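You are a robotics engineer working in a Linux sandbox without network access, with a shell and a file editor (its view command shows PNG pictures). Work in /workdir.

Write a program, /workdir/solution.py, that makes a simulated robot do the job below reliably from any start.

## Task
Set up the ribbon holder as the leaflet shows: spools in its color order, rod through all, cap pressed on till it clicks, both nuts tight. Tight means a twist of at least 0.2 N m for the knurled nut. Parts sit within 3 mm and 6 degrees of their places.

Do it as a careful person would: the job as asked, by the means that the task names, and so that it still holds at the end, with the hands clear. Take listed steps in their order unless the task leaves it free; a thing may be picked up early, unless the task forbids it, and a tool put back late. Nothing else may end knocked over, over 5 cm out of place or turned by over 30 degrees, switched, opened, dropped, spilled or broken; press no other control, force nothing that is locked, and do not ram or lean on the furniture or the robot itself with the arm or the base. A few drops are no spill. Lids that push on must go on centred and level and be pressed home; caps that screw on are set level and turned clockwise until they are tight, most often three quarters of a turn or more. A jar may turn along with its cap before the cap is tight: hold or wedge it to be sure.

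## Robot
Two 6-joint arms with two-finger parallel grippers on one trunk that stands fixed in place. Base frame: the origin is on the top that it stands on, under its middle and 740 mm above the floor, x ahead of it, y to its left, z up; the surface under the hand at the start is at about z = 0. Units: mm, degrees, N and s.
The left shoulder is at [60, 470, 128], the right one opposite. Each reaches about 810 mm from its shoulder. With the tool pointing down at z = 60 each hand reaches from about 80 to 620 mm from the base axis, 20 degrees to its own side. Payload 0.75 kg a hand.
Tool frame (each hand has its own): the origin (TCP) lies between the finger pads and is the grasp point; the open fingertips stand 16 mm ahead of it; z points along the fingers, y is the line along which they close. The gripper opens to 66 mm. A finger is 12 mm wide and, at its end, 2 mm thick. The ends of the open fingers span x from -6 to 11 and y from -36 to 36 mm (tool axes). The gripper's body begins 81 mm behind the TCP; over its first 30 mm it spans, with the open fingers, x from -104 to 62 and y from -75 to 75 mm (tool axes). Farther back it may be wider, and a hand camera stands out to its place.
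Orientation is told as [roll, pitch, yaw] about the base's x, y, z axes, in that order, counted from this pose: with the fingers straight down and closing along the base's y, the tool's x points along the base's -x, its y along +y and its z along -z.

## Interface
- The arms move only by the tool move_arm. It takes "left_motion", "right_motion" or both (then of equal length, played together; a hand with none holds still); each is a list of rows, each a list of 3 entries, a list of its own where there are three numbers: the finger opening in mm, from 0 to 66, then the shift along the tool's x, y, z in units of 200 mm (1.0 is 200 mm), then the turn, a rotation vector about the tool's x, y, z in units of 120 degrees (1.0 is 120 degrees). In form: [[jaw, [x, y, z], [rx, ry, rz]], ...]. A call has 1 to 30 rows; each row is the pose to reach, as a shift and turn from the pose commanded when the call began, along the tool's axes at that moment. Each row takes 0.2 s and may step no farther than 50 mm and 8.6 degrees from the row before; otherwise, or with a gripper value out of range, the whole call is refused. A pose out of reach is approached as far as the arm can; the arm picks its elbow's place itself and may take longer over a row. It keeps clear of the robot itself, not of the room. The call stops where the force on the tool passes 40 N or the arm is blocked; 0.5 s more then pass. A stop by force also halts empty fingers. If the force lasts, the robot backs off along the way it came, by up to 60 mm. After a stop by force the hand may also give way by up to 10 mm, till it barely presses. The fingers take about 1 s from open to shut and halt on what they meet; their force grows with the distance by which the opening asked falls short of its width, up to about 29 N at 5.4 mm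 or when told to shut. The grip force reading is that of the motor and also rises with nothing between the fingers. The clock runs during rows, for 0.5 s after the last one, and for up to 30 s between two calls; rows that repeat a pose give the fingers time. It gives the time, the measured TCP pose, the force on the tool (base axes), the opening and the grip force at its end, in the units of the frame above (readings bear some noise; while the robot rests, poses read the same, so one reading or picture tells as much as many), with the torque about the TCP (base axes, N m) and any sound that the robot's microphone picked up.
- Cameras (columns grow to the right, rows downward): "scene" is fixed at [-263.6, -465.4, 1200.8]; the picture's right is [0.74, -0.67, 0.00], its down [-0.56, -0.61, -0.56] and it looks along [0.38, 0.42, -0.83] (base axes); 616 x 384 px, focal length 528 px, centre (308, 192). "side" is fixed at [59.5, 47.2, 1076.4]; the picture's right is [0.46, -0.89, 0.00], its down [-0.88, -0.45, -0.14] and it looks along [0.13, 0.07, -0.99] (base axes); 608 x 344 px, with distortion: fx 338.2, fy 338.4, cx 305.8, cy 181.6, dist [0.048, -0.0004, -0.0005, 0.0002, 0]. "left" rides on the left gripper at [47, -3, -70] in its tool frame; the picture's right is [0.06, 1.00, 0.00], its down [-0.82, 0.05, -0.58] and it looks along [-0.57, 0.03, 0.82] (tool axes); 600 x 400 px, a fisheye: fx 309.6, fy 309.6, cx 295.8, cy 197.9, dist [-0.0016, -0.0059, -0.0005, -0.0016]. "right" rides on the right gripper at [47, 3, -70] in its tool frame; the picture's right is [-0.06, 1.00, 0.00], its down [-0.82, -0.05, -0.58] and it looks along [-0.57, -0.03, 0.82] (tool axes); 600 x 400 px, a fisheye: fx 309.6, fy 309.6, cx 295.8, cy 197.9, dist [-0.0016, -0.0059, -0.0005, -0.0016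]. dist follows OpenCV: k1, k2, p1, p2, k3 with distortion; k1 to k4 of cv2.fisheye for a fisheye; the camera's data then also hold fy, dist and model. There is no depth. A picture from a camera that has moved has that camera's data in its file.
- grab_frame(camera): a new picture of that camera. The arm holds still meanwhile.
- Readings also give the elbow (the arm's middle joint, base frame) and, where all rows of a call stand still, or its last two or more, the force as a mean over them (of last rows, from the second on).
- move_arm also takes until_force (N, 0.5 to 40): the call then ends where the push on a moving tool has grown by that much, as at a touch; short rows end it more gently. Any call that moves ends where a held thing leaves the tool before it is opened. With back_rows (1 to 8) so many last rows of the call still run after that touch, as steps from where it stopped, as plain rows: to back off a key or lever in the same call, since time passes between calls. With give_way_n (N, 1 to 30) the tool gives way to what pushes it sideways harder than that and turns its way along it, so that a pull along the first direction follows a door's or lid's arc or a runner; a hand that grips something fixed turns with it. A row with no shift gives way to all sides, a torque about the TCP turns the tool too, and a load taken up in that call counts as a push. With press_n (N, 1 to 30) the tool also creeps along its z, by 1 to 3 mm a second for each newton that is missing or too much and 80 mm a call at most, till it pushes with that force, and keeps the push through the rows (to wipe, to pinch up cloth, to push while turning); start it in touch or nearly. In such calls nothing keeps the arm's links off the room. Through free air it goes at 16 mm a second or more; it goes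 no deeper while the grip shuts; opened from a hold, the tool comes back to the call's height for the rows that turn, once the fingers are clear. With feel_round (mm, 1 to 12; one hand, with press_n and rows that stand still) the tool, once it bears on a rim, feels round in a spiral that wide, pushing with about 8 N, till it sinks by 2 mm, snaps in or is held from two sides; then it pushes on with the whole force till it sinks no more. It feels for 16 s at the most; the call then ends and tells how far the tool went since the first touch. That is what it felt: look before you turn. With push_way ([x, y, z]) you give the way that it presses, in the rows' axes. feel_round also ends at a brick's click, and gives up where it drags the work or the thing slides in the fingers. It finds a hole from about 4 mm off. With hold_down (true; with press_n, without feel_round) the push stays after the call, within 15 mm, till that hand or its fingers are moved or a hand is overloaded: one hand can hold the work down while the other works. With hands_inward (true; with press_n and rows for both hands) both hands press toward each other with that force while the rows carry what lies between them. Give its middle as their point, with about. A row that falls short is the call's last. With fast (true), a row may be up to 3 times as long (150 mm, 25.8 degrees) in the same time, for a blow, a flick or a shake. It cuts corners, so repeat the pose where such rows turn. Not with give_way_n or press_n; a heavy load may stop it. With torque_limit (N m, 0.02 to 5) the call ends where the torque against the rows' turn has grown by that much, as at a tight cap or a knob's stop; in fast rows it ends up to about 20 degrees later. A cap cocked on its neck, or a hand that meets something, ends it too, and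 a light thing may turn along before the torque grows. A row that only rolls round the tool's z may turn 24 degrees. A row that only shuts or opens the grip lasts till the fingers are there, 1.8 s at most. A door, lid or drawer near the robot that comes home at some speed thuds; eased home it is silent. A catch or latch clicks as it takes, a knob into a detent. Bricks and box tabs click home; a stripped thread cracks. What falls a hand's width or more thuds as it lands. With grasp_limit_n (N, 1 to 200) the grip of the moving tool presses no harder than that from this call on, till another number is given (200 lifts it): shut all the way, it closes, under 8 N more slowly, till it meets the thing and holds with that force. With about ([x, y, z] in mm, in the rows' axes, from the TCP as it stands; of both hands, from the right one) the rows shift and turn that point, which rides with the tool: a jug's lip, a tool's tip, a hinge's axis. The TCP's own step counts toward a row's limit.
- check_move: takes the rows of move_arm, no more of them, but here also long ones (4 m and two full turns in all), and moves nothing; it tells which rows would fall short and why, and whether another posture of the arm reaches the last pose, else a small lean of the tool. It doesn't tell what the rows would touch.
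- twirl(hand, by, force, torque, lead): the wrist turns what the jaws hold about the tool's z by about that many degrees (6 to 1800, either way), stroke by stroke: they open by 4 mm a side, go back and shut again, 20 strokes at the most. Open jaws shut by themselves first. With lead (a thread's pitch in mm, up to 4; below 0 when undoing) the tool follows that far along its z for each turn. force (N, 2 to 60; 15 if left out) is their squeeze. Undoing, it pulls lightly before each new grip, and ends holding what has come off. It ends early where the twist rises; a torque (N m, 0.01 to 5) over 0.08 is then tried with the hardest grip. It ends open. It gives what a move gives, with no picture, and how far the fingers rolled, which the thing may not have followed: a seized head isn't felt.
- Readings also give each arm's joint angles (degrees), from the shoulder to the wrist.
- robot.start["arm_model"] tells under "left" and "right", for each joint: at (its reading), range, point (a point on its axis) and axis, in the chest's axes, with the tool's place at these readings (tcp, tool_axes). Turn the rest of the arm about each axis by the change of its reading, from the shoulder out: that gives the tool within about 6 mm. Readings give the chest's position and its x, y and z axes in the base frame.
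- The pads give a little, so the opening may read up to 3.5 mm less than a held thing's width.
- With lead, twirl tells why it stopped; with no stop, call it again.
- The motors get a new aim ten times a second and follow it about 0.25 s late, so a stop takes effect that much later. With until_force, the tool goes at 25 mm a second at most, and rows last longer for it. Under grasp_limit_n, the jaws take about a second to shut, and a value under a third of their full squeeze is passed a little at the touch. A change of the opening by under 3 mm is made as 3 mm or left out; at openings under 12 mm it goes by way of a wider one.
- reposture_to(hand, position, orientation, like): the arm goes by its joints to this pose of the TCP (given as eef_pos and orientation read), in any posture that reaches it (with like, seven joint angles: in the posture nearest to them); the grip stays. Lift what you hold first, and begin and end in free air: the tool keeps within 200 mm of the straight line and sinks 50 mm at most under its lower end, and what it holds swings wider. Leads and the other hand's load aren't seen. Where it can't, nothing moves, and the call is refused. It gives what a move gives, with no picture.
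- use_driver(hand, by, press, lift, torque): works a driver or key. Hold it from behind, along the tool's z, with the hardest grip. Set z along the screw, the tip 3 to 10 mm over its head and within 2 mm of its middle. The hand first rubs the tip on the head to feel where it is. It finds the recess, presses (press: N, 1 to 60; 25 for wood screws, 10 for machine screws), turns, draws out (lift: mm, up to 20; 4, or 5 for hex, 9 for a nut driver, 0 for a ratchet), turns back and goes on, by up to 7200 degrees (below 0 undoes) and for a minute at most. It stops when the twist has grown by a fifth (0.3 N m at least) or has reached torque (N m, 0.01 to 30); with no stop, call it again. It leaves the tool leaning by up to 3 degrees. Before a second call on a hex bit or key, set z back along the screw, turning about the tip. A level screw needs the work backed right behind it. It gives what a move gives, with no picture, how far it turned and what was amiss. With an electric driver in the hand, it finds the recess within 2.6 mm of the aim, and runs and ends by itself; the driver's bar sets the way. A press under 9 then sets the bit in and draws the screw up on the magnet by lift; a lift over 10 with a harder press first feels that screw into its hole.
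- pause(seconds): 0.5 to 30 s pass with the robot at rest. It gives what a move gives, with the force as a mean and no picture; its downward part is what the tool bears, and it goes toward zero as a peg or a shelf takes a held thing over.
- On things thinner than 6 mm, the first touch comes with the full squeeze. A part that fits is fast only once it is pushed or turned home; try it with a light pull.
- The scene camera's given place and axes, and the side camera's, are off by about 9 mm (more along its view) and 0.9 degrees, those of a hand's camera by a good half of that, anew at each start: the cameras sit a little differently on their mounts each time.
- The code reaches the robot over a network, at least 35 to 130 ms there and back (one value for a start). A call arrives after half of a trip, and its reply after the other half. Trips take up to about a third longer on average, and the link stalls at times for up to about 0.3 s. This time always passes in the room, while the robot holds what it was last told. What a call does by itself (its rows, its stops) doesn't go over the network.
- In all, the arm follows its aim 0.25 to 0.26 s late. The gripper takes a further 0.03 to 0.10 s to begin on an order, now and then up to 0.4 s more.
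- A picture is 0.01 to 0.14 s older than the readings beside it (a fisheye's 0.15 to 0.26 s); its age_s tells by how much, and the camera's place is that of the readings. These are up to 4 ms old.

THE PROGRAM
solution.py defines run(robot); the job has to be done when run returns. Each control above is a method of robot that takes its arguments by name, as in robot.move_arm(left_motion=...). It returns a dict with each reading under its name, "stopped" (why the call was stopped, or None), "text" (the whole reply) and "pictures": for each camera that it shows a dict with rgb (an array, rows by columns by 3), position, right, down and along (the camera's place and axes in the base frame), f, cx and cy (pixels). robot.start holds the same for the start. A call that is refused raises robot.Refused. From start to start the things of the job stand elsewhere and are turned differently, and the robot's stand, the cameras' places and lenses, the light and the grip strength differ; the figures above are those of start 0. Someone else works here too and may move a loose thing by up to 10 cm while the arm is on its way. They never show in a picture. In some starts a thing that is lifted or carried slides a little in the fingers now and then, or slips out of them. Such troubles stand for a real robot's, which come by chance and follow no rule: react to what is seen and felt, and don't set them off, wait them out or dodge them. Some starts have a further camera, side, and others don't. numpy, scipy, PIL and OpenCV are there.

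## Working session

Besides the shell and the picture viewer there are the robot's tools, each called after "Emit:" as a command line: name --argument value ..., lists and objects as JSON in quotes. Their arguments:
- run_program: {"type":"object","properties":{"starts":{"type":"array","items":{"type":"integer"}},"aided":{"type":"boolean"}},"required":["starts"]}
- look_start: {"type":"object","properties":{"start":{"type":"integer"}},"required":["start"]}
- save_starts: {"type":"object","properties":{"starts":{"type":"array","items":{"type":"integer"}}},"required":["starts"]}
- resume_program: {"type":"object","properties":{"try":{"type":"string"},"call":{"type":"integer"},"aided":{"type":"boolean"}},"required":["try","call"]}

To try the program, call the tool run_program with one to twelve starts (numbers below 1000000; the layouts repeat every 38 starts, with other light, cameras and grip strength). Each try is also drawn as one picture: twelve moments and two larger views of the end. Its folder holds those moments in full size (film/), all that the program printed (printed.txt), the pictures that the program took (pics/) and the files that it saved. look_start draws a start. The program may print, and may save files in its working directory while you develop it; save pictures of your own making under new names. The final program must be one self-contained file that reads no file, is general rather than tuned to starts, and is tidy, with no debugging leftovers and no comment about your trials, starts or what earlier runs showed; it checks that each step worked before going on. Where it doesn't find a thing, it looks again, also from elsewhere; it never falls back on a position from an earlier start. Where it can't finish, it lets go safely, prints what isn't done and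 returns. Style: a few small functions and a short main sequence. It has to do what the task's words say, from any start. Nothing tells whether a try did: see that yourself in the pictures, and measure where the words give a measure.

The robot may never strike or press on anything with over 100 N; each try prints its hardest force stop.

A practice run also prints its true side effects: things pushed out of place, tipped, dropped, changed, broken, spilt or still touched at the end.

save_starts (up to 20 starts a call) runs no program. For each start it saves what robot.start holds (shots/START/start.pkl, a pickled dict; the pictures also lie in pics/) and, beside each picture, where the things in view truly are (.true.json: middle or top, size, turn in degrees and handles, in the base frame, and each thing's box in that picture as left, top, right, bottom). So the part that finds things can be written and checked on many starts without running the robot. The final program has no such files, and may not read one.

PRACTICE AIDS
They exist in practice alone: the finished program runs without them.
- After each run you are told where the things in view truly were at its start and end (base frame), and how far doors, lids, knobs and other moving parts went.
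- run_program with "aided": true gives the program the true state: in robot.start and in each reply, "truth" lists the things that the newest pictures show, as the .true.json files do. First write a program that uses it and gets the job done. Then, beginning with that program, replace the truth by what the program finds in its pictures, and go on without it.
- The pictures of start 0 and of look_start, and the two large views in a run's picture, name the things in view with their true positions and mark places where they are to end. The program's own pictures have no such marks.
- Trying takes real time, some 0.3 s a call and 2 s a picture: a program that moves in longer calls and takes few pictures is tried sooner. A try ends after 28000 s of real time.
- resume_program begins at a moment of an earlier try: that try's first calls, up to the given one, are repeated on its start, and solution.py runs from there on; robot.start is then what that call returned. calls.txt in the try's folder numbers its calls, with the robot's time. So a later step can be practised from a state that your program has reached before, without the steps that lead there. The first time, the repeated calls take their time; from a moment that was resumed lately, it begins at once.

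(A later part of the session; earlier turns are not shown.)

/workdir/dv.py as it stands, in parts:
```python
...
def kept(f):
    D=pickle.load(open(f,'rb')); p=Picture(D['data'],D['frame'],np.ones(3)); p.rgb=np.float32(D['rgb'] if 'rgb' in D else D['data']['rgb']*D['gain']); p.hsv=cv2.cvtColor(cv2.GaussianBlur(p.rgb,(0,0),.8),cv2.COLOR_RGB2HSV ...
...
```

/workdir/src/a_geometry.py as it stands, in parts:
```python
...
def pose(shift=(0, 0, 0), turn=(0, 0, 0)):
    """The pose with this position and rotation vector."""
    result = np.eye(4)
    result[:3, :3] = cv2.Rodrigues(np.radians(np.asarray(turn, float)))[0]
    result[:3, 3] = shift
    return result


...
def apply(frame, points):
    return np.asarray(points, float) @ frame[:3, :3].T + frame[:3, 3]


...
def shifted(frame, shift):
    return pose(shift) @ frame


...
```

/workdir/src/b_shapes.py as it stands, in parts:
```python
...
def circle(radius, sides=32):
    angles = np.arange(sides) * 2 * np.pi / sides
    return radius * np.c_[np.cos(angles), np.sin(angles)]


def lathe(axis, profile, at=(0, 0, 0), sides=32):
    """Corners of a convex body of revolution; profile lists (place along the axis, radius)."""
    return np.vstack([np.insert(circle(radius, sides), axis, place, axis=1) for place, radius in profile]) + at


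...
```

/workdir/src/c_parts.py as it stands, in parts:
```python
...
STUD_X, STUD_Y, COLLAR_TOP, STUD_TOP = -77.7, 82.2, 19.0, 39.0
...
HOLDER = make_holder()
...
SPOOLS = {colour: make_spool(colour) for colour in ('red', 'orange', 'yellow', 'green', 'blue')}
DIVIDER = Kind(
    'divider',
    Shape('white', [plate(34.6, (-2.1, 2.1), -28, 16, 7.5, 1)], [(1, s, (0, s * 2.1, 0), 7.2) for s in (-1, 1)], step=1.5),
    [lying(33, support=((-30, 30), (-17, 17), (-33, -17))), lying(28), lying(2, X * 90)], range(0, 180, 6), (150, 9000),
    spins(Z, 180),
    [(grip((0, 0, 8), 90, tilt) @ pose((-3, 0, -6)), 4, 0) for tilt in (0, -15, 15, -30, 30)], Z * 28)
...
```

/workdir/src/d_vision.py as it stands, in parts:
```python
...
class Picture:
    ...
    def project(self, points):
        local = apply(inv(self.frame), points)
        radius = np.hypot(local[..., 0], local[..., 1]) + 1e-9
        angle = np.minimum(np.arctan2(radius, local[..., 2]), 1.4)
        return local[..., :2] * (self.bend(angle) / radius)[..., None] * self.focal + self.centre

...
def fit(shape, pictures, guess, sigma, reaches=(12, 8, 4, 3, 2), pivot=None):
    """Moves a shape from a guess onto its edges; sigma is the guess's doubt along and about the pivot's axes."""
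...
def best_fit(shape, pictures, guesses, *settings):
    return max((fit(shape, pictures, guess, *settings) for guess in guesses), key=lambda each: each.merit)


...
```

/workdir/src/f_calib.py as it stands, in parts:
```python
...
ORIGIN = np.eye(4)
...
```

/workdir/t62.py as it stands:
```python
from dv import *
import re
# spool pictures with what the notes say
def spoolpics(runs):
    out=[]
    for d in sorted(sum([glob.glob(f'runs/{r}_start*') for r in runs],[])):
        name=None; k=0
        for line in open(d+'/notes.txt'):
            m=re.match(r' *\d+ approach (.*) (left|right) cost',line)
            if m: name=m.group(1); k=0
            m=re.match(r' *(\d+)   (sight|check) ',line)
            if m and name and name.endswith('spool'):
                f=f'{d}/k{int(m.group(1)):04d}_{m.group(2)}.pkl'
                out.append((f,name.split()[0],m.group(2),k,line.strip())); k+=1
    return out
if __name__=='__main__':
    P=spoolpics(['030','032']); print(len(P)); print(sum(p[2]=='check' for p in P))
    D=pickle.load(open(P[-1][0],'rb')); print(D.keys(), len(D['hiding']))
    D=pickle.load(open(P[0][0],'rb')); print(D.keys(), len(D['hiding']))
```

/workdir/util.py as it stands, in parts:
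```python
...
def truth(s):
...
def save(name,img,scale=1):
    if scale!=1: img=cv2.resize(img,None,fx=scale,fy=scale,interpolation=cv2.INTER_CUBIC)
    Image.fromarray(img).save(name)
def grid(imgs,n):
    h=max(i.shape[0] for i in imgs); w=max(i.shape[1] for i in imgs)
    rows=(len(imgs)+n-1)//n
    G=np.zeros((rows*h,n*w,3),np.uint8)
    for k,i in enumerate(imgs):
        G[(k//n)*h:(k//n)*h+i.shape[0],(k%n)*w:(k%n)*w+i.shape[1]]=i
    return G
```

```bash
cd /workdir && awk '/step.: 12/{f=1} f' runs/036_start21/notes.txt | cut -c1-190 | head -150
```

```text
 570 CHECKPOINT {'order': ['red', 'orange', 'yellow', 'green', 'blue'], 'step': 12} real 1055 clock 920.3
 571 approach nut right cost 7 [ -55.8 -127.9   18.8  139.5 -113.7    0. ]
 576   seen 0.56 [ 0.1 -0.5 -0. ] [ 0.  -0.  -0.5]
 577   run up 1 [ 0.8 -0.2 -0.5]
 578   short [-0.7  2.8  6.9 -0.6  0.2 -1.1] [ 1.3 -2.4 12.3]
 578 TROUBLE the fingers do not get round the nut
 642 find nut [(0.72, [-56, -128, 7, 1]), (0.37, [-210, 145, 7, 1])]
 643 approach nut right cost 7 [ -55.9 -128.    18.1 -127.9  126.7    0. ]
 647   seen 0.55 [ 0.2 -0.7  0.6] [ 0.   0.  -6.2]
 648   run up 1 [-0.7 -0.8 -2.2]
 650   closed 25.2 [-0.6 -0.9 -0.6 -0.  -0.4 -0.1] [ 0.7  2.2 -0.7] 33.7
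 655   holder 0.85 247 [ 0.2  0.2 -0.2  0.1  0.1  0. ]
 655   sight 0.78 62 [-1.  -0.3 -0.7  0.1  4.1  0. ] 
 659   run up 4 [ 0.4  0.6 -1.9]
 660   going -1.5 [ 0.4  0.6  5.1  0.6 -0.3  0.1] [2.5 5.7 9.6]
 663   holder 0.84 255 [-0.   0.3  0.1  0.1  0.1  0. ]
 663   sight 0.81 64 [-0.5  0.  -0.3 -0.   4.7  0. ] 
 667   run up 4 [-0.2  0.5 -0.1]
 668   going -1.5 [ 0.2  1.6  5.2  0.6  0.  -0.1] [ 0.   0.7 11.6]
 671   holder 0.86 268 [ 0.1  0.2  0.   0.1 -0.  -0.1]
 671   sight 0.85 66 [-0.3  0.1 -0.6 -0.   5.   0. ] 
 674   run up 3 [0.2 0.3 0.6]
 675   going -1.5 [ 0.8  2.4  5.7  0.7 -0.3  0. ] [ 0.6  0.2 12.3]
 678   holder 0.83 263 [ 0.3  0.3  0.1  0.1  0.  -0. ]
 678   sight 0.86 66 [-0.3  0.  -0.5 -0.   3.8  0. ] 
 680   run up 2 [0.3 0.1 0.3]
 681   going -1.5 [ 1.   2.3  5.3  0.8 -0.1 -0.1] [ 2.7  2.3 13.9]
 684   holder 0.82 250 [ 0.1  0.1  0.1  0.1 -0.  -0. ]
 684   sight 0.89 68 [-0.7  0.  -0.2 -0.1  4.5  0. ] 
 688   run up 4 [-0.8  0.9 -0. ]
 689   going -1.5 [-0.2  2.5  5.7  0.5  0.  -0.1] [ 0.7  1.2 12.5]
 692   holder 0.84 241 [ 0.1  0.2  0.3  0.1 -0.  -0. ]
 692   sight 0.83 63 [-0.3  0.  -0.3 -0.1  2.7  0. ] 
 693   run up 1 [-0.3 -0.3  0. ]
 694   going -1.5 [ 0.5  1.9  5.3  0.8 -0.2 -0. ] [ 1.5  1.2 12.7]
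 697   holder 0.87 244 [ 0.   0.4  0.3  0.1 -0.  -0. ]
 697   sight 0.82 62 [-0.3  0.  -0.3 -0.1  3.2  0.1] 
 698   run up 1 [ 0.2 -0.4 -0.1]
 699   going -1.5 [ 1.1  1.6  5.2  0.8 -0.3 -0.2] [ 2.7  1.4 12.3]
 702   holder 0.86 234 [ 0.1  0.   0.4  0.1 -0.1 -0.1]
 702   sight 0.84 64 [-0.   0.  -0.8 -0.1  3.6  0.1] 
 706   run up 4 [-0.6  0.  -0.2]
 707   going -1.5 [ 0.1  2.   5.6  0.6 -0.2 -0.2] [-0.8 -3.4 12.1]
 710   holder 0.86 226 [ 0.1 -0.1  0.5  0.1 -0.1 -0.1]
 710   sight 0.8 61 [ 0.1  0.  -0.2 -0.1  0.1  0. ] 
 713   run up 3 [ 0.2  0.1 -0.2]
 714   going -1.5 [ 0.7  1.3  5.8  0.6 -0.3  0.1] [ 0.9 -1.4 11.9]
 717   holder 0.87 230 [-0.  -0.   0.6  0.1 -0.1 -0.1]
 717   sight 0.8 61 [ 0.1  0.  -0.2 -0.2  0.2  0.1] 
 720   run up 3 [-0.2  0.1  0.2]
 721   going -1.5 [ 0.7  2.3  6.   0.5 -0.3 -0.1] [-0.2 -2.8 11.2]
 724   holder 0.84 221 [ 0.1  0.   0.4  0.1 -0.1 -0.1]
 724   sight 0.82 62 [-0.   0.   0.  -0.2  0.1  0.1] 
 727   run up 3 [-0.1 -0.2  0. ]
 728   going -1.5 [ 0.1  1.3  5.9  0.6 -0.3 -0.1] [ 0.5 -1.8 11.1]
 731   holder 0.85 220 [ 0.4  0.   0.5  0.1 -0.1 -0.1]
 731   sight 0.82 62 [ 0.1  0.  -0.2  0.   0.3 -0. ] 
 733   run up 2 [-0.3  0.   0.7]
 734   going -1.5 [ 0.6  1.7  6.   0.5 -0.2 -0.2] [ 1.  -1.6 12.6]
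 735 TROUBLE the nut does not go on its stud
 736 Traceback (most recent call last):
  File "solution.py", line 1692, in install
    return try_step(cell, *step)
  File "solution.py", line 1670, in try_step
    action(cell, plan.arm, plan.goal)
    ~~~~~~^^^^^^^^^^^^^^^^^^^^^^^^^^^
  File "solution.py", line 1629, in screw_nut
    holder = stand_nut(cell, arm, seat)
  File "solution.py", line 1596, in stand_nut
    raise Trouble('the nut does not go on its stud')
<run_path>.Trouble: the nut does not go on its stud

During handling of the above exception, another exception occurred:

Traceback (most recent call last):
  File "solution.py", line 1778, in run
    install(cell,*step); checkpoint(cell,order=order,step=i+1)
    ~~~~~~~^^^^^^^^^^^^
  File "solution.py", line 1695, in install
    free_hands(cell)
    ~~~~~~~~~~^^^^^^
  File "solution.py", line 1660, in free_hands
    put_aside(cell, arm)
    ~~~~~~~~~^^^^^^^^^^^
  File "solution.py", line 1366, in put_aside
    raise Trouble(f'there is no room to lay the {arm.thing.kind.name} down')
<run_path>.Trouble: there is no room to lay the nut down
```

```bash
cd /workdir && cat > nutst.py <<'E'
import re,sys,glob
for d in sorted(sum([glob.glob(f'runs/{r}_start*') for r in sys.argv[1:]],[])):
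    on=False
    for line in open(d+'/notes.txt'):
        if ' approach ' in line:
            on='approach nut' in line
            if on: print(d[5:],line.strip()[:90]); k=0
        elif on and ('sight' in line or 'going' in line or 'run up' in line and k>0):
            k+='sight' in line
            if k<5: print('      ',line.strip()[5:90],end='\n' if 'going' in line else ' |')
        elif on and ('  nut ' in line or 'TROUBLE' in line): print('       ->',line.strip()[:80]); on=False
E
python nutst.py 035 036 | sed 's/  */ /g' | cut -c1-200
```

```text
035_start1 595 approach nut left cost 6 [-137.2 9.5 17.9 108. 144. 0. ]
 sight 0.67 54 [-0.2 0.2 0.3 -0. 2.5 -0.1] | run up 2 [-0. 0.2 0.5] | going -1.5 [-0.6 -0.5 -1.6 0.1 0.2 -0.1] [ 1. -2. 7.2]
 run up 3 [-0.8 0.1 -1.7] | -> 617 nut 0.73 80 [-0.8 0.2 5.4]
035_start1 741 approach nut left cost 6 [-222.4 115.1 18.2 -114.4 -139. -0. ]
 sight 0.65 53 [-1.2 0.2 0.6 -0.1 1.9 0. ] | run up 3 [-0.1 -0.5 0.2] | going -1.5 [-0.3 0.5 -1.3 0.1 -0.1 -0. ] [-0.7 0.2 6.2]
 run up 1 [-0.3 0.1 0.2] | -> 762 nut 0.69 73 [-0.9 0. 5.5]
035_start10 970 approach nut left cost 5 [-132.2 -131.4 18.7 -108.7 -143.5 -0. ]
 sight 0.66 52 [-0.8 0.2 0.5 -0.2 2. 0.1] | run up 1 [ 0.1 -0.1 -0.7] | going -1.5 [-0.5 -0.3 -1.1 -0.2 0. -0.2] [ 0.6 -1.2 7.6]
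 run up 2 [ 0.4 -0.6 -0.4] | -> 990 nut 0.73 77 [-0.8 -0.3 5.3]
035_start10 1187 approach nut left cost 8 [-117.1 -8. 18.1 49.8 172.9 -0. ]
 sight 0.62 49 [-0.7 0.2 0.4 -0.2 2.1 -0.1] | run up 2 [-0.3 -0.4 -0.1] | going -1.5 [-0.6 -0.6 -0.9 -0.1 -0.1 0. ] [ 0.6 -2.8 6.5]
 run up 1 [-0.3 0.5 -0.2] | -> 1207 nut 0.72 76 [-0.7 -0.2 5.8]
035_start27 589 approach nut left cost 6 [-30. 161.1 18. 64.9 167.9 -0. ]
 sight 0.67 55 [-1.3 0. 0.6 -0. 2.5 0.1] | run up 1 [-0.6 -0.1 -0.7] | going -1.5 [-0.7 -0.3 -1. 0.1 0. 0.2] [0.3 0.4 8.3]
 run up 2 [ 0.4 0.2 -0.6] | -> 609 nut 0.6 66 [-1. 0.3 5.2]
035_start27 835 approach nut left cost 7 [ -8.6 255.5 17.9 21.2 178.7 -0. ]
 sight 0.66 54 [-1.1 0. 0.8 -0. 2.1 0. ] | run up 1 [ 0. -0.4 0. ] | going -1.5 [-0.3 -0.3 -1.3 -0.1 -0. -0.1] [ 1. -1. 8.7]
 run up 1 [ 0.1 -0.2 0.2] | -> 854 nut 0.69 76 [-0.4 -0.3 5.6]
035_start5 693 approach nut left cost 7 [163.9 254.8 17.2 27.3 177.9 -0. ]
 -> 697 TROUBLE the nut is not where it was
035_start5 760 approach nut left cost 7 [240.9 262.1 17.7 -19.6 178.9 -0. ]
 sight 0.68 56 [-2. 0.6 0.3 -0.2 2.4 -0. ] | run up 1 [-0.4 -0.4 -3.3] | going -1.5 [-0. -0.9 1.5 0.1 0.2 0.1] [-0.6 2. 7.8]
 run up 4 [0.6 0.6 0.1] | -> 783 nut 0.71 78 [-1.7 0.7 4.3]
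035_start5 933 approach nut left cost 7 [ 60.7 332. 17.6 -4.9 179.9 0. ]
 sight 0.62 50 [-0.2 0.5 0.4 -0.5 2.8 0.1] | run up 1 [-0. -0.3 -0.4] | going -1.5 [-0.4 -0.9 -0.9 -0.1 0.2 0. ] [-1.3 0.7 11.6]
 run up 4 [ 0.6 -0.5 0.5] | -> 956 nut 0.69 74 [-1.1 -0.9 5.7]
035_start7 594 approach nut left cost 7 [ 56.1 300. 17.6 24.8 178.3 -0. ]
 sight 0.65 54 [-1.1 0.2 0.7 -0.1 2.3 -0. ] | run up 2 [-0.2 0.3 0.1] | going -1.5 [-0.4 0.6 -1.5 0.3 0.2 0. ] [ 0.5 -0.5 7.9]
 run up 1 [-0.2 0.1 0.5] | -> 614 nut 0.73 79 [-1. 1.1 3.9]
035_start7 811 approach nut left cost 7 [ 11. 360.4 17.7 1.5 180. -0. ]
 sight 0.62 48 [ 0.1 0.1 -0.5 -0.4 -0.4 0.1] | run up 2 [0.1 0.3 0.2] | going -1.5 [-0.5 -0.9 -0.5 0.1 0.1 -0.1] [-2.3 0.3 10.6]
 run up 1 [ 0.6 -0.4 1. ] | -> 831 nut 0.61 66 [-0.9 -0.2 5. ]
035_start8 606 approach nut left cost 10 [164.7 202.7 17.6 139.9 113.2 -0. ]
 sight 0.68 55 [-0.2 0.2 -0.6 0. -0.6 -0.1] | run up 4 [-0.3 -0.2 -0.5] | going -1.5 [-0.7 0.5 -0.5 0. -0.1 0.1] [ 0.5 -2. 9.7]
 run up 2 [-0.5 -0.4 -1.5] | -> 629 nut 0.69 76 [-1. -0. 5.5]
035_start8 782 approach nut left cost 6 [-106.5 272.4 18.4 51.6 172.4 -0. ]
 sight 0.63 48 [ 0.2 0.2 -0.5 -0.3 -0.2 0.1] | run up 3 [ 0.2 -0.4 -0.4] | going -1.5 [-0.7 -0.7 -0.2 0.1 0.3 -0.1] [-0.2 -0.2 10.9]
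 run up 2 [-0.3 -0.2 0.9] | -> 804 nut 0.69 76 [-1. -0.2 5.6]
035_start9 604 approach nut left cost 13 [ 85.8 129.6 16.7 73.7 164.2 0. ]
 sight 0.73 57 [ 0.5 0.3 -1. -0.1 -0.2 0.1] | run up 2 [ 0.2 -0.1 -1.2] | going -1.5 [-0.6 -0.1 -0.4 0.3 -0. 0.1] [ 0.8 -1. 10.2]
 run up 3 [ 0.6 -0.3 1. ] | -> 626 nut 0.75 82 [-1.1 0.5 5.6]
035_start9 789 approach nut left cost 7 [-124.9 79.9 18. 83.1 159.7 -0. ]
 sight 0.74 60 [-0.7 0.3 -1. -0.1 3.7 0.1] | run up 4 [ 0.7 0.4 -1.1] | going -1.5 [-0.1 0.7 0.2 0.2 0.2 -0.3] [ 2.5 -1.3 3. ]
 run up 1 [-0.2 -0. -0.8] | -> 811 nut 0.69 76 [-0.8 0.1 5.8]
036_start11 544 approach nut left cost 6 [ 79.5 -33.7 18. 66.2 167.3 -0. ]
 sight 0.64 49 [-1. 0.3 0.3 -0.1 1.9 -0. ] | run up 2 [-0.1 0.5 -1.6] | going -1.5 [-0.3 -0.2 -1.5 -0.1 0.1 -0. ] [ 0.2 -2. 9.2]
 run up 1 [-0. 0.5 -0.3] | -> 564 nut 0.74 75 [-1.1 0.2 4.2]
036_start11 726 approach nut left cost 7 [ 102.8 364.8 18.3 23.9 -178.4 -0. ]
 sight 0.65 49 [-1.1 0.3 0.2 -0.2 1.9 -0.1] | run up 3 [ 0.1 0.2 -0.8] | going -1.5 [-0.3 0.9 -1.5 0.2 0.3 0. ] [ 0.4 1.7 11.6]
 run up 1 [-0.4 -0.3 0.8] | -> 747 nut 0.72 73 [-1.2 -0.2 4.3]
036_start16 702 approach nut left cost 8 [191.9 270.1 17. 25.2 178.2 -0. ]
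 sight 0.67 55 [ 0.3 0.3 -1.6 -0.1 -0.2 0.2] | run up 2 [ 0.1 -0.3 -0.8] | going -1.5 [-0.4 0. -0.4 0.2 -0. -0.2] [-2.8 4.6 7.3]
 run up 1 [ 0.5 -0. -0.1] | -> 722 nut 0.72 79 [-1.1 0.1 5.9]
036_start16 855 approach nut left cost 7 [-223.4 133.8 18. -105.5 -145.8 -0. ]
 sight 0.7 52 [-0.2 0.3 -1.6 -0. 4. -0.1] | run up 3 [-0.3 -0.2 -0. ] | going -1.5 [-0.4 -0.8 1.5 -0.1 0.1 -0. ] [-2.8 2.3 19.9]
 run up 2 [0.6 0.1 0.3] | -> 877 nut 0.7 77 [-1.1 0. 5.7]
036_start17 627 approach nut left cost 6 [109. 260.8 17.8 30.1 177.4 0. ]
 sight 0.64 50 [-1. 0.1 0.4 0.1 2.7 -0.1] | run up 2 [ 0.2 -0.3 -0.5] | going -1.5 [-0.4 -0.3 -1.1 0.1 0. 0.1] [ 0.2 -0.8 8.8]
 run up 2 [-0.2 -0.1 0.7] | -> 648 nut 0.72 78 [-0.2 0.4 4.4]
036_start17 816 approach nut left cost 7 [-179.1 128. 18.3 87.3 157.4 0. ]
 sight 0.65 49 [ 1.4 -0. -0.8 -0.1 0.4 0.2] | run up 4 [-0. 0.4 -0. ] | going -1.5 [-0.4 0.1 -0.1 0.1 -0. -0.2] [-0.4 2.5 12.9]
 run up 1 [ 0.4 -0.3 0.5] | -> 838 nut 0.67 72 [-0.3 0.4 4.3]
036_start18 617 approach nut left cost 6 [222.7 248. 18.2 18.4 179. 0. ]
 sight 0.63 51 [-1.3 0.3 0.6 0. 2.6 -0.1] | run up 1 [-0.4 -0.2 -1. ] | going -1.5 [-0. -0.4 -0.8 0.1 0.3 0.1] [ 0.4 -2.7 8.1]
 run up 3 [0.3 0.3 0.4] | -> 638 nut 0.75 81 [-1. 0. 4.4]
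036_start18 824 approach nut left cost 8 [ 57.5 137.3 18. 86.5 157.8 0. ]
 -> 830 TROUBLE the fingers do not get round the nut
036_start18 896 approach nut left cost 8 [ 57.4 137.4 18. 95. 152.8 -0. ]
 sight 0.75 61 [-0.5 0.3 -1.5 -0.1 4.4 -0.1] | run up 2 [0.2 0.5 0.6] | going -1.5 [-0.6 0.3 0.5 0. 0. 0. ] [-2.6 3.6 14.9]
 run up 4 [-0.2 -1. -0.1] | -> 919 nut 0.58 61 [-1.3 -0.1 4.8]
036_start19 589 approach nut right cost 6 [-146. -103.1 18. -111.9 141. -0. ]
 sight 0.64 50 [-1.6 -0.2 0.6 0.4 2.3 -0. ] | run up 4 [-0.2 0.6 0.3] | going -1.5 [-0.5 0.8 -0.9 0.2 -0. -0. ] [ 2.5 5.9 10.5]
 run up 1 [-0.5 0.5 1.1] | -> 611 nut 0.64 69 [-0.9 0.3 5.5]
036_start19 818 approach nut left cost 6 [-125.6 74. 18.1 90.2 155.7 0. ]
 sight 0.62 48 [ 0.8 0.1 -0.7 -0.1 -0.7 0. ] | run up 1 [ 0. -0.1 4.9] | going -1.5 [-0.4 -1.4 11.3 -0.7 -0.3 -0.4] [-0.7 1.7 23.2]
 sight 0.61 46 [ 0.6 0. -1.1 0.1 -0.5 -0.1] | run up 1 [-0.5 -0.3 3.9] | going -1.5 [-0. -1.2 10.6 -0.4 -0.4 -0. ] [-2.3 3.3 23.6]
 sight 0.69 54 [-1.1 0. 0.7 0.1 2.5 -0.1] | run up 1 [-0.3 -0.1 3.6] | going -1.5 [-0.2 -0.5 10.8 -0.5 -0.2 -0.2] [-1.3 5.7 25.4]
 sight 0.69 55 [-0.3 0. 0.2 0. 1.1 -0.1] | run up 2 [0.4 0.2 3.1] | going -1.5 [ 0.3 0.1 10.3 -0.6 -0.2 -0.2] [-1.9 6.3 26.4]
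 -> 906 TROUBLE the nut does not go on its stud
036_start19 977 approach nut right cost 5 [-158.7 -109.4 18.4 -110.5 142.1 0. ]
 sight 0.62 48 [-0.6 -0.3 -1.7 0.1 -1. -0.1] | run up 4 [0.8 1.2 2.5] | going -1.5 [ 1. 1.8 9.6 0.9 -0.4 -0. ] [ 0.9 1.3 21.2]
 sight 0.68 52 [-0.9 -0.1 -0.8 0.1 0.7 -0.1] | run up 1 [0.3 0.3 3.3] | going -1.5 [ 0.4 2.1 10.4 1.3 -0.2 -0. ] [ 0.4 2.5 22. ]
 sight 0.67 56 [-0.6 -0. 0.5 -0. 0.9 -0. ] | run up 1 [-0.2 -0.2 2.7] | going -1.5 [-0.3 1. 9.3 0.6 -0.1 0. ] [-0.7 0.3 21.3]
 sight 0.67 50 [-0.3 0. 0.7 -0. -2.2 -0. ] | run up 4 [1.1 0.9 2.1] | going -1.5 [ 0.9 1.8 9.2 1. -0.4 0. ] [ 2.4 5.2 19.7]
 -> 1075 TROUBLE the nut does not go on its stud
036_start21 571 approach nut right cost 7 [ -55.8 -127.9 18.8 139.5 -113.7 0. ]
 -> 578 TROUBLE the fingers do not get round the nut
036_start21 643 approach nut right cost 7 [ -55.9 -128. 18.1 -127.9 126.7 0. ]
 sight 0.78 62 [-1. -0.3 -0.7 0.1 4.1 0. ] | run up 4 [ 0.4 0.6 -1.9] | going -1.5 [ 0.4 0.6 5.1 0.6 -0.3 0.1] [2.5 5.7 9.6]
 sight 0.81 64 [-0.5 0. -0.3 -0. 4.7 0. ] | run up 4 [-0.2 0.5 -0.1] | going -1.5 [ 0.2 1.6 5.2 0.6 0. -0.1] [ 0. 0.7 11.6]
 sight 0.85 66 [-0.3 0.1 -0.6 -0. 5. 0. ] | run up 3 [0.2 0.3 0.6] | going -1.5 [ 0.8 2.4 5.7 0.7 -0.3 0. ] [ 0.6 0.2 12.3]
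 sight 0.86 66 [-0.3 0. -0.5 -0. 3.8 0. ] | run up 2 [0.3 0.1 0.3] | going -1.5 [ 1. 2.3 5.3 0.8 -0.1 -0.1] [ 2.7 2.3 13.9]
 -> 735 TROUBLE the nut does not go on its stud
036_start22 685 approach nut left cost 148 [ 239.1 193.9 19.7 79.6 -141.1 14.1]
 sight 0.89 55 [-0.1 -0. 0. -0. -0.2 -0. ] |036_start22 707 approach nut right cost 6 [-200.2 -78. 18.2 109.7 -142.7 -0.1]
 sight 0.65 54 [-1.2 -0.3 0.8 0.3 2. 0. ] | run up 4 [-0.5 0.3 1.9] | going -1.5 [-0.4 1.2 -1.1 -0.2 0. 0.1] [0.2 1.1 7.4]
 run up 2 [ 0.4 -0.3 0.9] | -> 731 nut 0.73 77 [-1.2 0.3 5.8]
036_start22 816 approach nut right cost 8 [ -51.6 -93.5 29.8 -0.4 -180. 0. ]
 -> 820 TROUBLE the nut is not where it was
036_start22 884 approach nut left cost 8 [ -55.6 -96.1 29.5 -19.5 -178.9 0. ]
 -> 894 TROUBLE the nut slipped out of the fingers
036_start22 958 approach nut right cost 173 [ 140.5 -241.5 19.8 177.3 -0.1 31.3]
 -> 963 TROUBLE the nut is not where it was
036_start22 1028 approach nut left cost 6 [-123.3 29.9 18. 86.4 157.9 0. ]
 sight 0.66 53 [-0.1 -0.1 0.4 0. 2.3 0.1] | run up 4 [-0.3 -1.3 1.1] | going -1.5 [-0.6 -0.6 -0.6 -0.1 -0.1 0.2] [ 0.5 -2. 2.7]
 run up 3 [0.3 0.3 0.8] | -> 1053 nut 0.65 71 [-0.9 0.4 4.7]
036_start22 1438 approach nut right cost 168 [ 140.4 -241.5 20. 177.2 -0.9 31.2]
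 -> 1443 TROUBLE the nut is not where it was
036_start22 1626 approach nut right cost 155 [ 137.5 -243.4 19.9 -177.2 -0.6 -31.2]
```

```bash
cd /workdir && cat util.py; ls runs/036_start21 | head -100 | tr '\n' ' '; python - <<'E'
from dv import *
for t in truth(21): print(t['name'],t.get('centre'),t.get('size'),t.get('turn'))
E
ls runs/036_start21/film runs/036_start21/pics | head -30
```

```text
import pickle, json, numpy as np, cv2
from PIL import Image
def load(s): return pickle.load(open(f'/workdir/shots/{s}/start.pkl','rb'))
def truth(s):
    T={}
    import glob
    out=[]
    for f in glob.glob(f'/workdir/shots/{s}/pics/*.true.json'):
        for t in json.load(open(f))['things']:
            k=(t['name'],tuple(t['centre']))
            if k not in T: T[k]=t
    return list(T.values())
def save(name,img,scale=1):
    if scale!=1: img=cv2.resize(img,None,fx=scale,fy=scale,interpolation=cv2.INTER_CUBIC)
    Image.fromarray(img).save(name)
def grid(imgs,n):
    h=max(i.shape[0] for i in imgs); w=max(i.shape[1] for i in imgs)
    rows=(len(imgs)+n-1)//n
    G=np.zeros((rows*h,n*w,3),np.uint8)
    for k,i in enumerate(imgs):
        G[(k//n)*h:(k//n)*h+i.shape[0],(k%n)*w:(k%n)*w+i.shape[1]]=i
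    return G
calls.txt ck0113.pkl ck0139.pkl ck0163.pkl ck0187.pkl ck0210.pkl ck0260.pkl ck0313.pkl ck0363.pkl ck0416.pkl ck0446.pkl ck0497.pkl ck0543.pkl ck0570.pkl film film.png k0113_survey1.jpg k0113_survey1.pkl k0113_survey10.jpg k0113_survey10.pkl k0113_survey11.jpg k0113_survey11.pkl k0113_survey12.jpg k0113_survey12.pkl k0113_survey13.jpg k0113_survey13.pkl k0113_survey14.jpg k0113_survey14.pkl k0113_survey2.jpg k0113_survey2.pkl k0113_survey3.jpg k0113_survey3.pkl k0113_survey4.jpg k0113_survey4.pkl k0113_survey5.jpg k0113_survey5.pkl k0113_survey6.jpg k0113_survey6.pkl k0113_survey7.jpg k0113_survey7.pkl k0113_survey8.jpg k0113_survey8.pkl k0113_survey9.jpg k0113_survey9.pkl k0120_seen.jpg k0120_seen.pkl k0128_sight.jpg k0128_sight.pkl k0134_sight.jpg k0134_sight.pkl k0139_check.jpg k0139_check.pkl k0144_seen.jpg k0144_seen.pkl k0152_sight.jpg k0152_sight.pkl k0158_sight.jpg k0158_sight.pkl k0163_check.jpg k0163_check.pkl k0168_seen.jpg k0168_seen.pkl k0177_sight.jpg k0177_sight.pkl k0182_sight.jpg k0182_sight.pkl k0187_check.jpg k0187_check.pkl k0192_seen.jpg k0192_seen.pkl k0200_sight.jpg k0200_sight.pkl k0205_sight.jpg k0205_sight.pkl k0210_check.jpg k0210_check.pkl k0217_seen.jpg k0217_seen.pkl k0225_sight.jpg k0225_sight.pkl k0237_seen.jpg k0237_seen.pkl k0245_sight.jpg k0245_sight.pkl k0255_sight.jpg k0255_sight.pkl k0260_check.jpg k0260_check.pkl k0265_seen.jpg k0265_seen.pkl k0273_sight.jpg k0273_sight.pkl k0283_sight.jpg k0283_sight.pkl k0288_check.jpg k0288_check.pkl k0294_sight.jpg k0294_sight.pkl k0304_sight.jpg k0304_sight.pkl spool divider [218.0, 387.0, 27.0] [4.0, 69.0, 44.0] None
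spool divider [227.0, 354.0, 27.0] [4.0, 69.0, 44.0] None
spool divider [237.0, 322.0, 27.0] [4.0, 69.0, 44.0] None
spool divider [247.0, 289.0, 27.0] [4.0, 69.0, 44.0] None
small ribbon spool [130.0, -144.0, 33.0] [56.0, 56.0, 28.0] None
small ribbon spool [179.0, 13.0, 33.0] [56.0, 56.0, 28.0] None
small ribbon spool [113.0, -197.0, 33.0] [56.0, 56.0, 28.0] None
small ribbon spool [162.0, -39.0, 33.0] [56.0, 56.0, 28.0] None
small ribbon spool [146.0, -92.0, 33.0] [56.0, 56.0, 28.0] None
spool rod [425.0, -201.0, 22.0] [22.0, 22.0, 242.0] None
guide bar [291.0, -187.0, 6.0] [194.0, 18.0, 11.0] None
rod cap [417.0, 294.0, 11.0] [22.0, 22.0, 24.0] None
knurled nut [138.0, 254.0, 7.0] [27.0, 27.0, 13.0] None
knurled nut [293.0, -18.0, 7.0] [27.0, 27.0, 13.0] None
globe collar [418.0, -495.0, 8.0] [109.0, 109.0, 15.0] None
globe [268.0, -490.0, 45.0] [114.0, 114.0, 90.0] None
runs/036_start21/film:
00_0s.png
01_42s.png
02_78s.png
03_119s.png
04_182s.png
05_255s.png
06_405s.png
07_570s.png
08_740s.png
09_864s.png
10_1013s.png
11_1172s.png

runs/036_start21/pics:
000_left.json
000_left.png
000_right.json
000_right.png
000_scene.json
000_scene.png
000_side.json
000_side.png
004_left.json
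004_left.png
008_left.json
008_left.png
012_left.json
012_left.png
015_left.json
```

```bash
cd /workdir && cat > t70.py <<'E'
from dv import *
ims=[]
for f in ('036_start21/k0647_seen','036_start21/k0655_sight','036_start21/k0663_sight','036_start21/k0710_sight'):
    p,fr=kept('runs/'+f+'.pkl')
    c=p.project(fr[0][:3,3])
    im=cv2.resize(np.clip(p.rgb*170,0,255).astype(np.uint8),None,fx=3,fy=3,interpolation=cv2.INTER_CUBIC)
    if 'sight' in f:
        for z in (39,35,30,25):
            for q in p.project(apply(fr[1],lathe(2,[(z,3.0)],(STUD_X,-STUD_Y,0),12))): cv2.circle(im,tuple(np.round((q+.5)*3).astype(int)),1,(255,0,0),-1)
    for q in p.project(apply(fr[0],lathe(2,[(4.3,13.25),(-4.3,13.25),(-8.7,6)],sides=24))): cv2.circle(im,tuple(np.round((q+.5)*3).astype(int)),1,(0,0,255),-1)
    x0=int(c[0]-100)*3; y0=int(max(0,c[1]-110))*3
    ims.append(im[y0:y0+540,x0:x0+600])
save('v/a.png',grid(ims,2))
E
python t70.py
```

```text
(no output)
```

View /workdir/v/a.png

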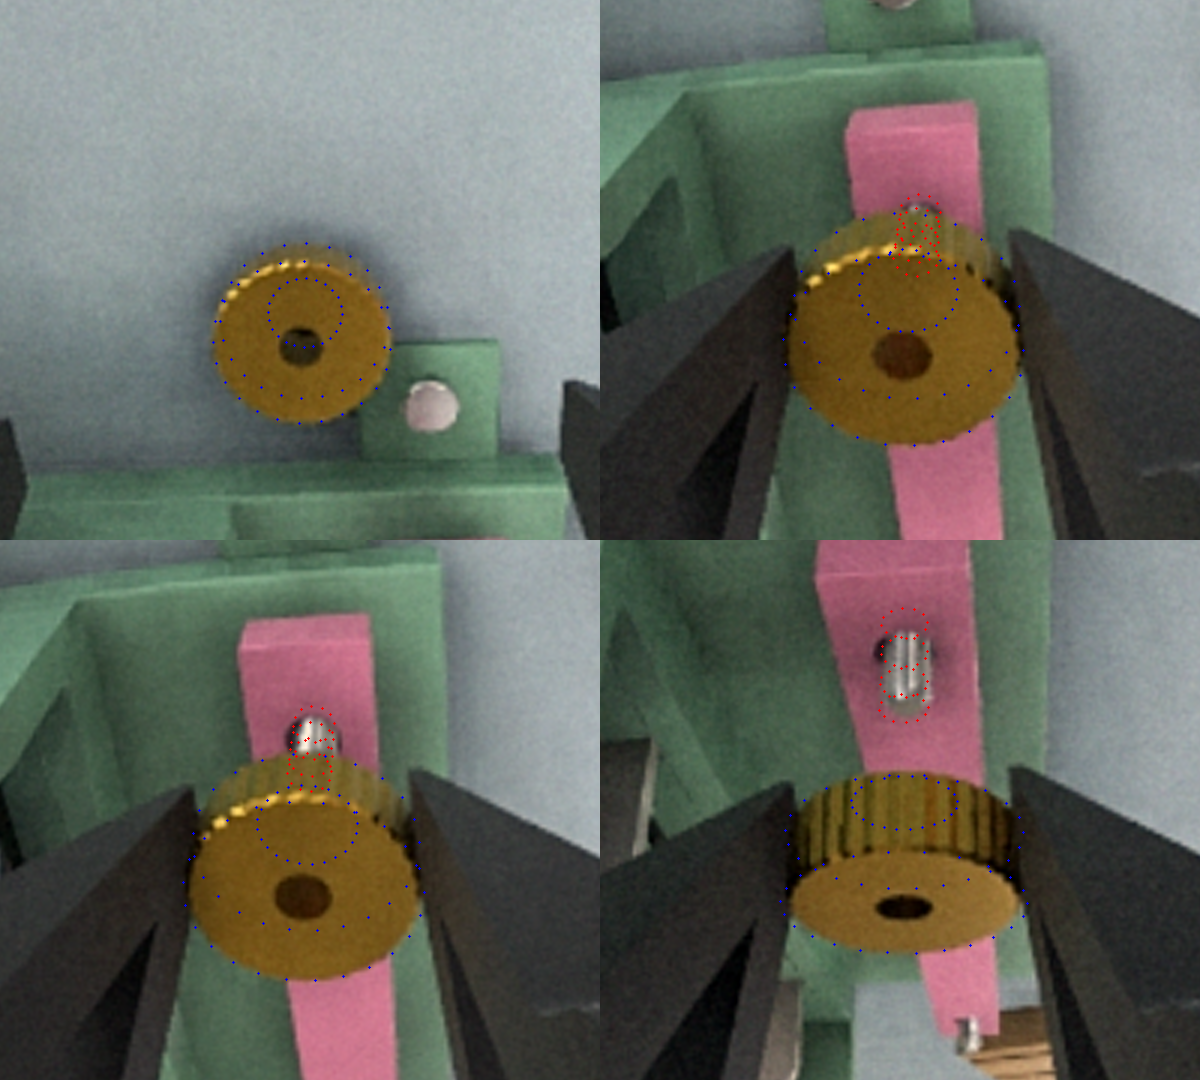

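```bash
cd /workdir && awk '/step.: 4\}/{f=1} /step.: 11\}/{f=0} f' runs/036_start20/notes.txt | grep -vE "holder|run up|going" | sed 's/  */ /g' | cut -c1-150
```

```text
 211 CHECKPOINT {'order': ['red', 'orange', 'yellow', 'green', 'blue'], 'step': 4} real 333 clock 297.7
 211 refused left [-135.7 -249.3 39. -92.8 -147.4 12.9]
 214 approach red spool right cost 4 [-139.5 -244.5 39.1 -152.3 95.9 -0. ]
 218 seen 0.56 [0.2 0.1 0.8] [-0.1 -0.1 -0.2]
 221 closed 54.6 [ 0.2 -0.9 -1. 0.1 0.1 -0. ] [0. 1.4 0.3] 24.8
 226 sight 0.95 253 [-0.3 -0.1 -0.5 0. -0.1 -0.1] 
 228 laid [ 0.4 -0.7 0.4 0. -0. 0. ] [ 2.4 2.8 11.8]
 234 approach red spool left cost 8 [ -52.3 -187.2 35.1 127.2 127.3 0. ]
 238 seen 0.59 [ 0.8 0.4 -0.6] [ 0. -0. -0.]
 241 closed 54.6 [ 1. -0.4 -0.6 0.2 0.3 -0.1] [ 4.9 -11.9 5.2] 24.8
 246 sight 0.83 226 [ 0.4 0.2 -0.1 -0. -0. -0.1] 
 256 sight 0.69 82 [ 0.4 0. -0.2 0. 0.5 -0. ] 
 256 down [-0.1 0. 0.9 0.7 0.2 0.2] [ 0.5 -0.5 12.4]
 261 check red spool 0.58 117 [ 1.6 -0.3 0.4] [0.3 0. 0.2]
 261 CHECKPOINT {'order': ['red', 'orange', 'yellow', 'green', 'blue'], 'step': 5} real 432 clock 384.2
 262 approach orange spool left cost 6 [-207.5 -100.1 39.4 -92.1 -154.6 -0. ]
 266 seen 0.4 [-0.7 0.7 0.5] [ 0.1 0. -3. ]
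 269 closed 54.9 [ 0.3 0.9 -0.1 -0. -0.3 -0.1] [ 0.6 -2.4 0. ] 24.5
 274 sight 0.79 216 [ 0.7 0.3 -0.5 -0. 0. -0. ] 
 284 sight 0.57 81 [ 0.3 -0. -0.2 0. 0.5 -0. ] 
 284 down [-0.3 0.1 0.8 0.5 0.1 0.1] [ 2.4 -3.4 8.5]
 289 check orange spool 0.52 109 [ 1. -0.7 0.6] [0.2 0. 0. ]
 289 CHECKPOINT {'order': ['red', 'orange', 'yellow', 'green', 'blue'], 'step': 6} real 484 clock 426.4
 292 approach yellow spool right cost 4 [-116.1 -293.9 39.5 -151.8 96.7 0. ]
 296 seen 0.54 [ 0.6 -0. 0.4] [-0.1 -0.1 0.4]
 299 closed 54.9 [-0.2 -0.3 -0. 0.1 -0. -0.1] [0.8 2.1 0.1] 24.3
 304 sight 0.89 239 [-0.1 -0.2 -0.3 0. 0. -0.1] 
 306 laid [-0.3 -0.5 0.5 -0.1 -0.1 -0. ] [ 1. 0.9 12.8]
 312 approach yellow spool left cost 7 [ -53. -187. 35.3 127.2 127.2 -0. ]
 316 seen 0.59 [ 1.5 0.5 -0.4] [ 0.2 -0. -0.1]
 319 closed 54.6 [-0.6 -0.4 -0.4 0.2 0. -0.2] [ 1.8 -5.8 0.5] 24.7
 324 sight 0.81 219 [ 0.6 0.3 0.2 -0. 0. -0.2] 
 334 sight 0.68 90 [ 0.1 0. -0.1 0. 0.2 -0.1] 
 334 down [0.1 0.3 0.8 0.2 0. 0.2] [ 2. -1.6 13.4]
 339 check yellow spool 0.58 121 [ 0.9 -0.2 0.9] [0.1 0. 0.1]
 339 CHECKPOINT {'order': ['red', 'orange', 'yellow', 'green', 'blue'], 'step': 7} real 587 clock 517.4
 340 approach green spool left cost 6 [-184.1 -150.3 39.7 92.8 154.1 -0.1]
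 344 seen 0.34 [-0.5 1.2 -0. ] [ 0.2 0.1 -2.6]
 347 closed 54.9 [ 0.1 -0. 0.6 0.1 0.1 -0.1] [ 1.1 -2.2 0.5] 24.6
 352 sight 0.76 209 [ 0.4 0.3 -0.6 -0. -0.1 -0.1] 
 362 sight 0.63 94 [ 0.3 -0. -0.3 -0. 0.4 -0. ] 
 362 down [-0.3 -0.7 1.3 0.3 -0.3 0.2] [-3.4 5.5 5.8]
 367 check green spool 0.5 112 [ 1.1 -1.5 0.5] [ 0.1 -0. -0.2]
 367 AGAIN
 370 closed 54.6 [-0.3 0.4 -1.1 -0.2 -0.3 0.1] [ 1.4 -1.6 0.7] 25.5
 373 sight 0.77 209 [ 0.8 0.2 -0.5 -0. -0.3 -0.1] 
 383 sight 0.67 93 [ 0.3 -0. -0.2 0. 0.2 0. ] 
 383 down [-0.7 -0.4 1.1 0.2 -0.2 0.2] [-0.6 -1. 12. ]
 388 check green spool 0.5 109 [ 0.9 -1. 0.2] [ 0.1 -0. -0.1]
 388 CHECKPOINT {'order': ['red', 'orange', 'yellow', 'green', 'blue'], 'step': 8} real 656 clock 588.7
 389 approach blue spool left cost 6 [-160.8 -200.4 40. 95.9 152.2 -0. ]
 393 seen 0.54 [-0.1 1.5 -0.5] [ 0.1 0. -0.2]
 396 closed 54.9 [ 0.1 0.5 0.3 -0. 0. -0. ] [-1.2 5.9 -0.5] 25.1
 401 sight 0.78 214 [ 0.8 0.3 -0.9 -0. 0. 0.1] 
 411 sight 0.74 93 [ 1. -0. -0.7 0. 1. -0. ] 
 411 down [-0.1 0.9 1.6 1.1 -0.1 -0.1] [ 0.4 -1.7 12.2]
 416 check blue spool 0.67 136 [ 2. -0.2 0.7] [ 0. 0. -0.1]
 416 CHECKPOINT {'order': ['red', 'orange', 'yellow', 'green', 'blue'], 'step': 9} real 714 clock 631.2
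 419 approach rod right cost 61 [ 99.8 -377.1 26.7 -123.3 104.7 27. ]
 423 seen 0.61 [-0.1 0.3 1.6] [ 0.3 0. -0.1]
 426 closed 20.7 [-0.2 -0.3 -0.6 0.2 -0.1 -0.1] [-1.9 -0.6 1. ] 24.9
 436 sight 0.88 382 [-0.2 -0.2 -0.5 -0.1 0.6 0. ] watched
 441 sight 0.89 411 [-0.1 -0.1 0.2 0.1 -0. -0.1] watched
 443 feed -95.2 [ 0.2 -0.1 -0.3 -0.1 0.3 -0.1] [-5.7 -5.3 0.8]
 444 feed -87.2 [ 0.4 -0.1 -0.3 -0.1 0.2 0. ] [-4.9 -4.6 0. ]
 447 feed -67 [-1.1 -0.8 -0.2 0.1 0.1 -0. ] [-4.9 -5.6 0.2]
 448 feed -53 [-1.2 -0.3 -0.8 -0.1 0.2 -0.1] [-5. -5.2 0.9]
 449 feed -46 [-1.5 -0.8 -0.8 -0.2 0.2 -0.2] [-5.4 -4.6 0.4]
 450 feed -29 [-0.6 0.1 0.6 -0.1 0.1 -0.2] [-4.6 -5.6 -0.7]
 451 feed -15 [-0.4 -0.6 0.2 -0.2 0.2 -0.1] [-4.5 -6.1 0. ]
 452 feed -8 [-0.6 -0.5 0. -0.2 0.1 -0.1] [-4.9 -6.7 0.9]
 453 feed 9 [-0.8 -0.1 0.4 -0.3 0.1 -0.2] [-5.7 -7.3 -0.1]
 454 feed 23 [-0.5 -0.5 0.4 -0.3 0.1 -0.1] [-5.2 -7. 0. ]
 455 feed 30 [-0.5 0.6 0.2 -0.1 0.3 -0.1] [-4.9 -7.3 -0.7]
 456 feed 47 [ 0.2 -0.5 0.3 -0.1 0.3 -0.1] [-4.1 -5.8 1.2]
 457 feed 61 [-0.2 -0.4 0.8 -0.1 0.1 -0.1] [-6.2 -7.5 -0.4]
 458 feed 68 [-0.7 -0.5 1.1 -0.2 0.2 -0.1] [-4.9 -8.3 -0.4]
 459 feed 85.15 [-0.3 -0.2 1.5 -0.1 0.2 0. ] [-4.9 -8.7 0.3]
 460 feed 99.15 [-0.1 -2.2 1.7 -0.4 0.3 0. ] [ -4. -11.5 6.6]
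 461 feed 106.15 [ 0.1 -8. 1.1 -1.2 0.5 0.2] [-12.7 -26. 8.2]
 462 feed 85.15 [-0.8 0.2 0.3 0.1 0.3 0.2] [ 5.8 9.2 -1.8]
 463 feed 99.15 [-0.3 -0.8 1. -0.2 0.3 0.2] [ -6.4 -11. -0.2]
 464 feed 106.15 [ 0.2 -7.5 0.7 -1.2 0.4 0.2] [-14.3 -27.1 6.4]
 465 feed 85.15 [-1.4 0.2 0.7 -0. 0.1 -0.1] [ 6.6 9.5 -2. ]
 466 feed 99.15 [-0.4 -0.8 1.3 0.2 0.2 -0.1] [ -6.1 -10.2 1.3]
 467 feed 106.15 [-0.3 -7.4 1.1 -0.9 0.6 0.1] [-13.6 -26.6 7.3]
 468 feed 85.15 [-0.6 -0.2 0. -0. 0.2 -0.2] [ 4.2 8.7 -1.7]
 469 feed 99.15 [-0.5 -0.6 0.4 -0.1 0.2 -0.2] [-6.3 -9.6 0.5]
 470 feed 106.15 [-1. 0. 1.1 -0.2 0.2 -0. ] [ -6.2 -10.2 0.5]
 471 feed 119.2 [-0.3 0.8 1. 0. -0. 0.1] [-6.2 -9.7 1. ]
 476 check rod 0.93 50 [ 0.8 -2.3 -1.3] [ 0.1 -0.1 0.5]
 476 CHECKPOINT {'order': ['red', 'orange', 'yellow', 'green', 'blue'], 'step': 10} real 830 clock 726.4
 479 approach cap left cost 67 [ 83.9 198.5 19.5 124.4 103.4 -27.6]
 483 seen 0.61 [0.2 1.6 0.5] [ 0. 0. -0.9]
 486 closed 21.6 [ 0.4 0. -0. 0.2 -0.1 -0.5] [ 3.6 -1.4 0.2] 24.7
 490 approach rod right cost 63 [ -0. -112.8 46.6 -113.4 113.4 25.1]
 497 closed 20.7 [ 0.5 -0.3 0.4 -0.1 0. 0.1] [ 2.1 2.9 -0.1] 24.6
 499 sight 0.83 43 [ 0.1 0.3 0. -0.2 0.2 -0.1] 
 501 cap on [ 0.1 10.3 -0.1 0.1 0. -0. ] [-6.5 2.8 1. ]
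 504 cap 8 [0.6 3.4 0.2 0.3 0. 0. ] [-1.4 10.2 -2.2] other [ -0.6 -110.7 48.7] [ 3.7 -9.8 -1.1]
 506 cap 12 [ 0.5 3.4 0.4 0.2 0.1 -0.1] [-2.1 13.1 -0.4] other [ -0.6 -110.7 48.7] [ 1.5 -18.4 -1.3]
 508 cap 16 [0.7 3.4 0.5 0.3 0.2 0.1] [-1. 16.7 -2.4] other [ -0.6 -110.8 48.7] [ 1.8 -22.2 -1.3]
 510 TEXT move_arm heard: snap
 510 cap 20 [ 0.2 2.5 0.8 0.3 0.1 -0. ] [-2.3 21. -2.9] other [ -0.5 -110.7 48.7] [ -0.6 -30.9 -4.2]
 522 check cap 0.78 76 [-0.1 0.3 -0.7] [-0.2 0.1 0.8]
```

```bash
cd /workdir && ls runs/036_start20 | grep -v -E "survey|^ck|k0[123]" | tr '\n' ' '; cat runs/036_start20/printed.txt | tail -5; cat > t71.py <<'E'
from t63 import *
import sys
order=['red','orange','yellow','green','blue']
for f in sys.argv[1:]:
    p,fr=kept(f); 
    hid=[(DIVIDER.shape,pose((0,s*38,38))) for s in (-1.5,-.5,.5,1.5)]
    p.hiding=[(SPOOLS['red'].shape,pose((0,38*k,38.5))) for k in range(-2,3)]+hid
    H=fit(HOLDER,[p],ORIGIN,(1.5,1.5,1.5,.3,.3,.3),(8,4,3,2))
    out=[]
    for b,c in enumerate(order):
        seat=H.frame@pose((0,(2-b)*38,38.5))
        p.hiding=[(HOLDER,H.frame)]+hid+[(SPOOLS['red'].shape,pose((0,38*k,38.5))) for k in range(-2,3) if k!=2-b]
        g=best_fit(SPOOLS[c].shape,[p],[shifted(seat,(x,y,0)) for x in (-1,1) for y in np.arange(-3,3.1,.75)],(1,1,.5,.5,.5,2),(3,2,2))
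        out.append('%.2f %3d %s'%(g.share,g.count,(g.frame[:3,3]-seat[:3,3]).round(1)[:2]))
    print(f[-22:-4],H.count,' | '.join(out))
E
python t71.py runs/036_start20/k0416_check.pkl runs/036_start20/k04[3-9]*_{sight,sightb,check}.pkl runs/036_start20/k0522_check.pkl runs/036_start20/k0583_survey*.pkl 2>&1 | head -40
```

```text
calls.txt film film.png k0401_sight.jpg k0401_sight.pkl k0411_sight.jpg k0411_sight.pkl k0416_check.jpg k0416_check.pkl k0423_seen.jpg k0423_seen.pkl k0436_sight.jpg k0436_sight.pkl k0436_sightb.jpg k0436_sightb.pkl k0441_sight.jpg k0441_sight.pkl k0441_sightb.jpg k0441_sightb.pkl k0476_check.jpg k0476_check.pkl k0483_seen.jpg k0483_seen.pkl k0499_sight.jpg k0499_sight.pkl k0522_check.jpg k0522_check.pkl notes.txt pics printed.txt solution.py FAILED Trouble('no hand can get at the guide bar')
tart20/k0416_check 137 0.00   0 [-1. -3.] | 0.00   0 [-1. -3.] | 0.00   0 [-1. -3.] | 0.72  41 [ 0.9 -1.1] | 0.67 136 [ 2.  -0.2]
tart20/k0436_sight 77 1.00   3 [ 1.2 -3. ] | 0.33   1 [ 1.1 -3. ] | 0.00   0 [-1. -3.] | 0.00   0 [-1. -3.] | 0.93  13 [1.  1.6]
tart20/k0441_sight 71 1.00   2 [ 1.1 -2.3] | 0.00   0 [-1. -3.] | 0.00   0 [-1. -3.] | 0.00   0 [-1. -3.] | 0.93  13 [ 1.  -1.4]
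tart20/k0499_sight 100 0.62  30 [-0.1  1.6] | 0.67  10 [-0.3  0.9] | 0.00   0 [-1. -3.] | 0.50   4 [ 1.2 -3. ] | 0.71   5 [1.2 2.3]
art20/k0436_sightb 203 0.85  44 [-0.3 -0.1] | 0.55  66 [0.5 0.9] | 0.58  77 [-0.1  1.2] | 0.57  57 [ 1.9 -0.9] | 0.52  65 [ 1.5 -0.3]
art20/k0441_sightb 203 0.79  38 [1.  0.8] | 0.57  66 [-0.6 -0.7] | 0.64  84 [0.8 1.5] | 0.57  56 [ 1.7 -1.6] | 0.56  71 [ 1.6 -0.3]
tart20/k0476_check 288 0.83  60 [-0.3  1.4] | 0.52  49 [ 0.8 -1.6] | 0.55  60 [-0.1  1.5] | 0.54  70 [1.  0.8] | 0.57  69 [ 0.7 -0.1]
tart20/k0522_check 284 0.61  73 [0.8 2.3] | 0.58  77 [0.9 1.8] | 0.53  62 [0.7 1.6] | 0.41  43 [0.8 2. ] | 0.29  24 [1.2 1.2]
Traceback (most recent call last):
  File "/workdir/t71.py", line 5, in <module>
    p,fr=kept(f);
         ~~~~^^^
  File "/workdir/dv.py", line 68, in kept
    D=pickle.load(open(f,'rb')); p=Picture(D['data'],D['frame'],np.ones(3)); p.rgb=np.float32(D['rgb'] if 'rgb' in D else D['data']['rgb']*D['gain']); p.hsv=cv2.cvtColor(cv2.GaussianBlur(p.rgb,(0,0),.8),cv2.COLOR_RGB2HSV); p.clear=np.float32(D['clear'] if 'rgb' in D else np.unpackbits(D['clear']).reshape(400,600)); return p,D['frames']
                  ~~~~^^^^^^^^
FileNotFoundError: [Errno 2] No such file or directory: 'runs/036_start20/k0583_survey*.pkl'
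```

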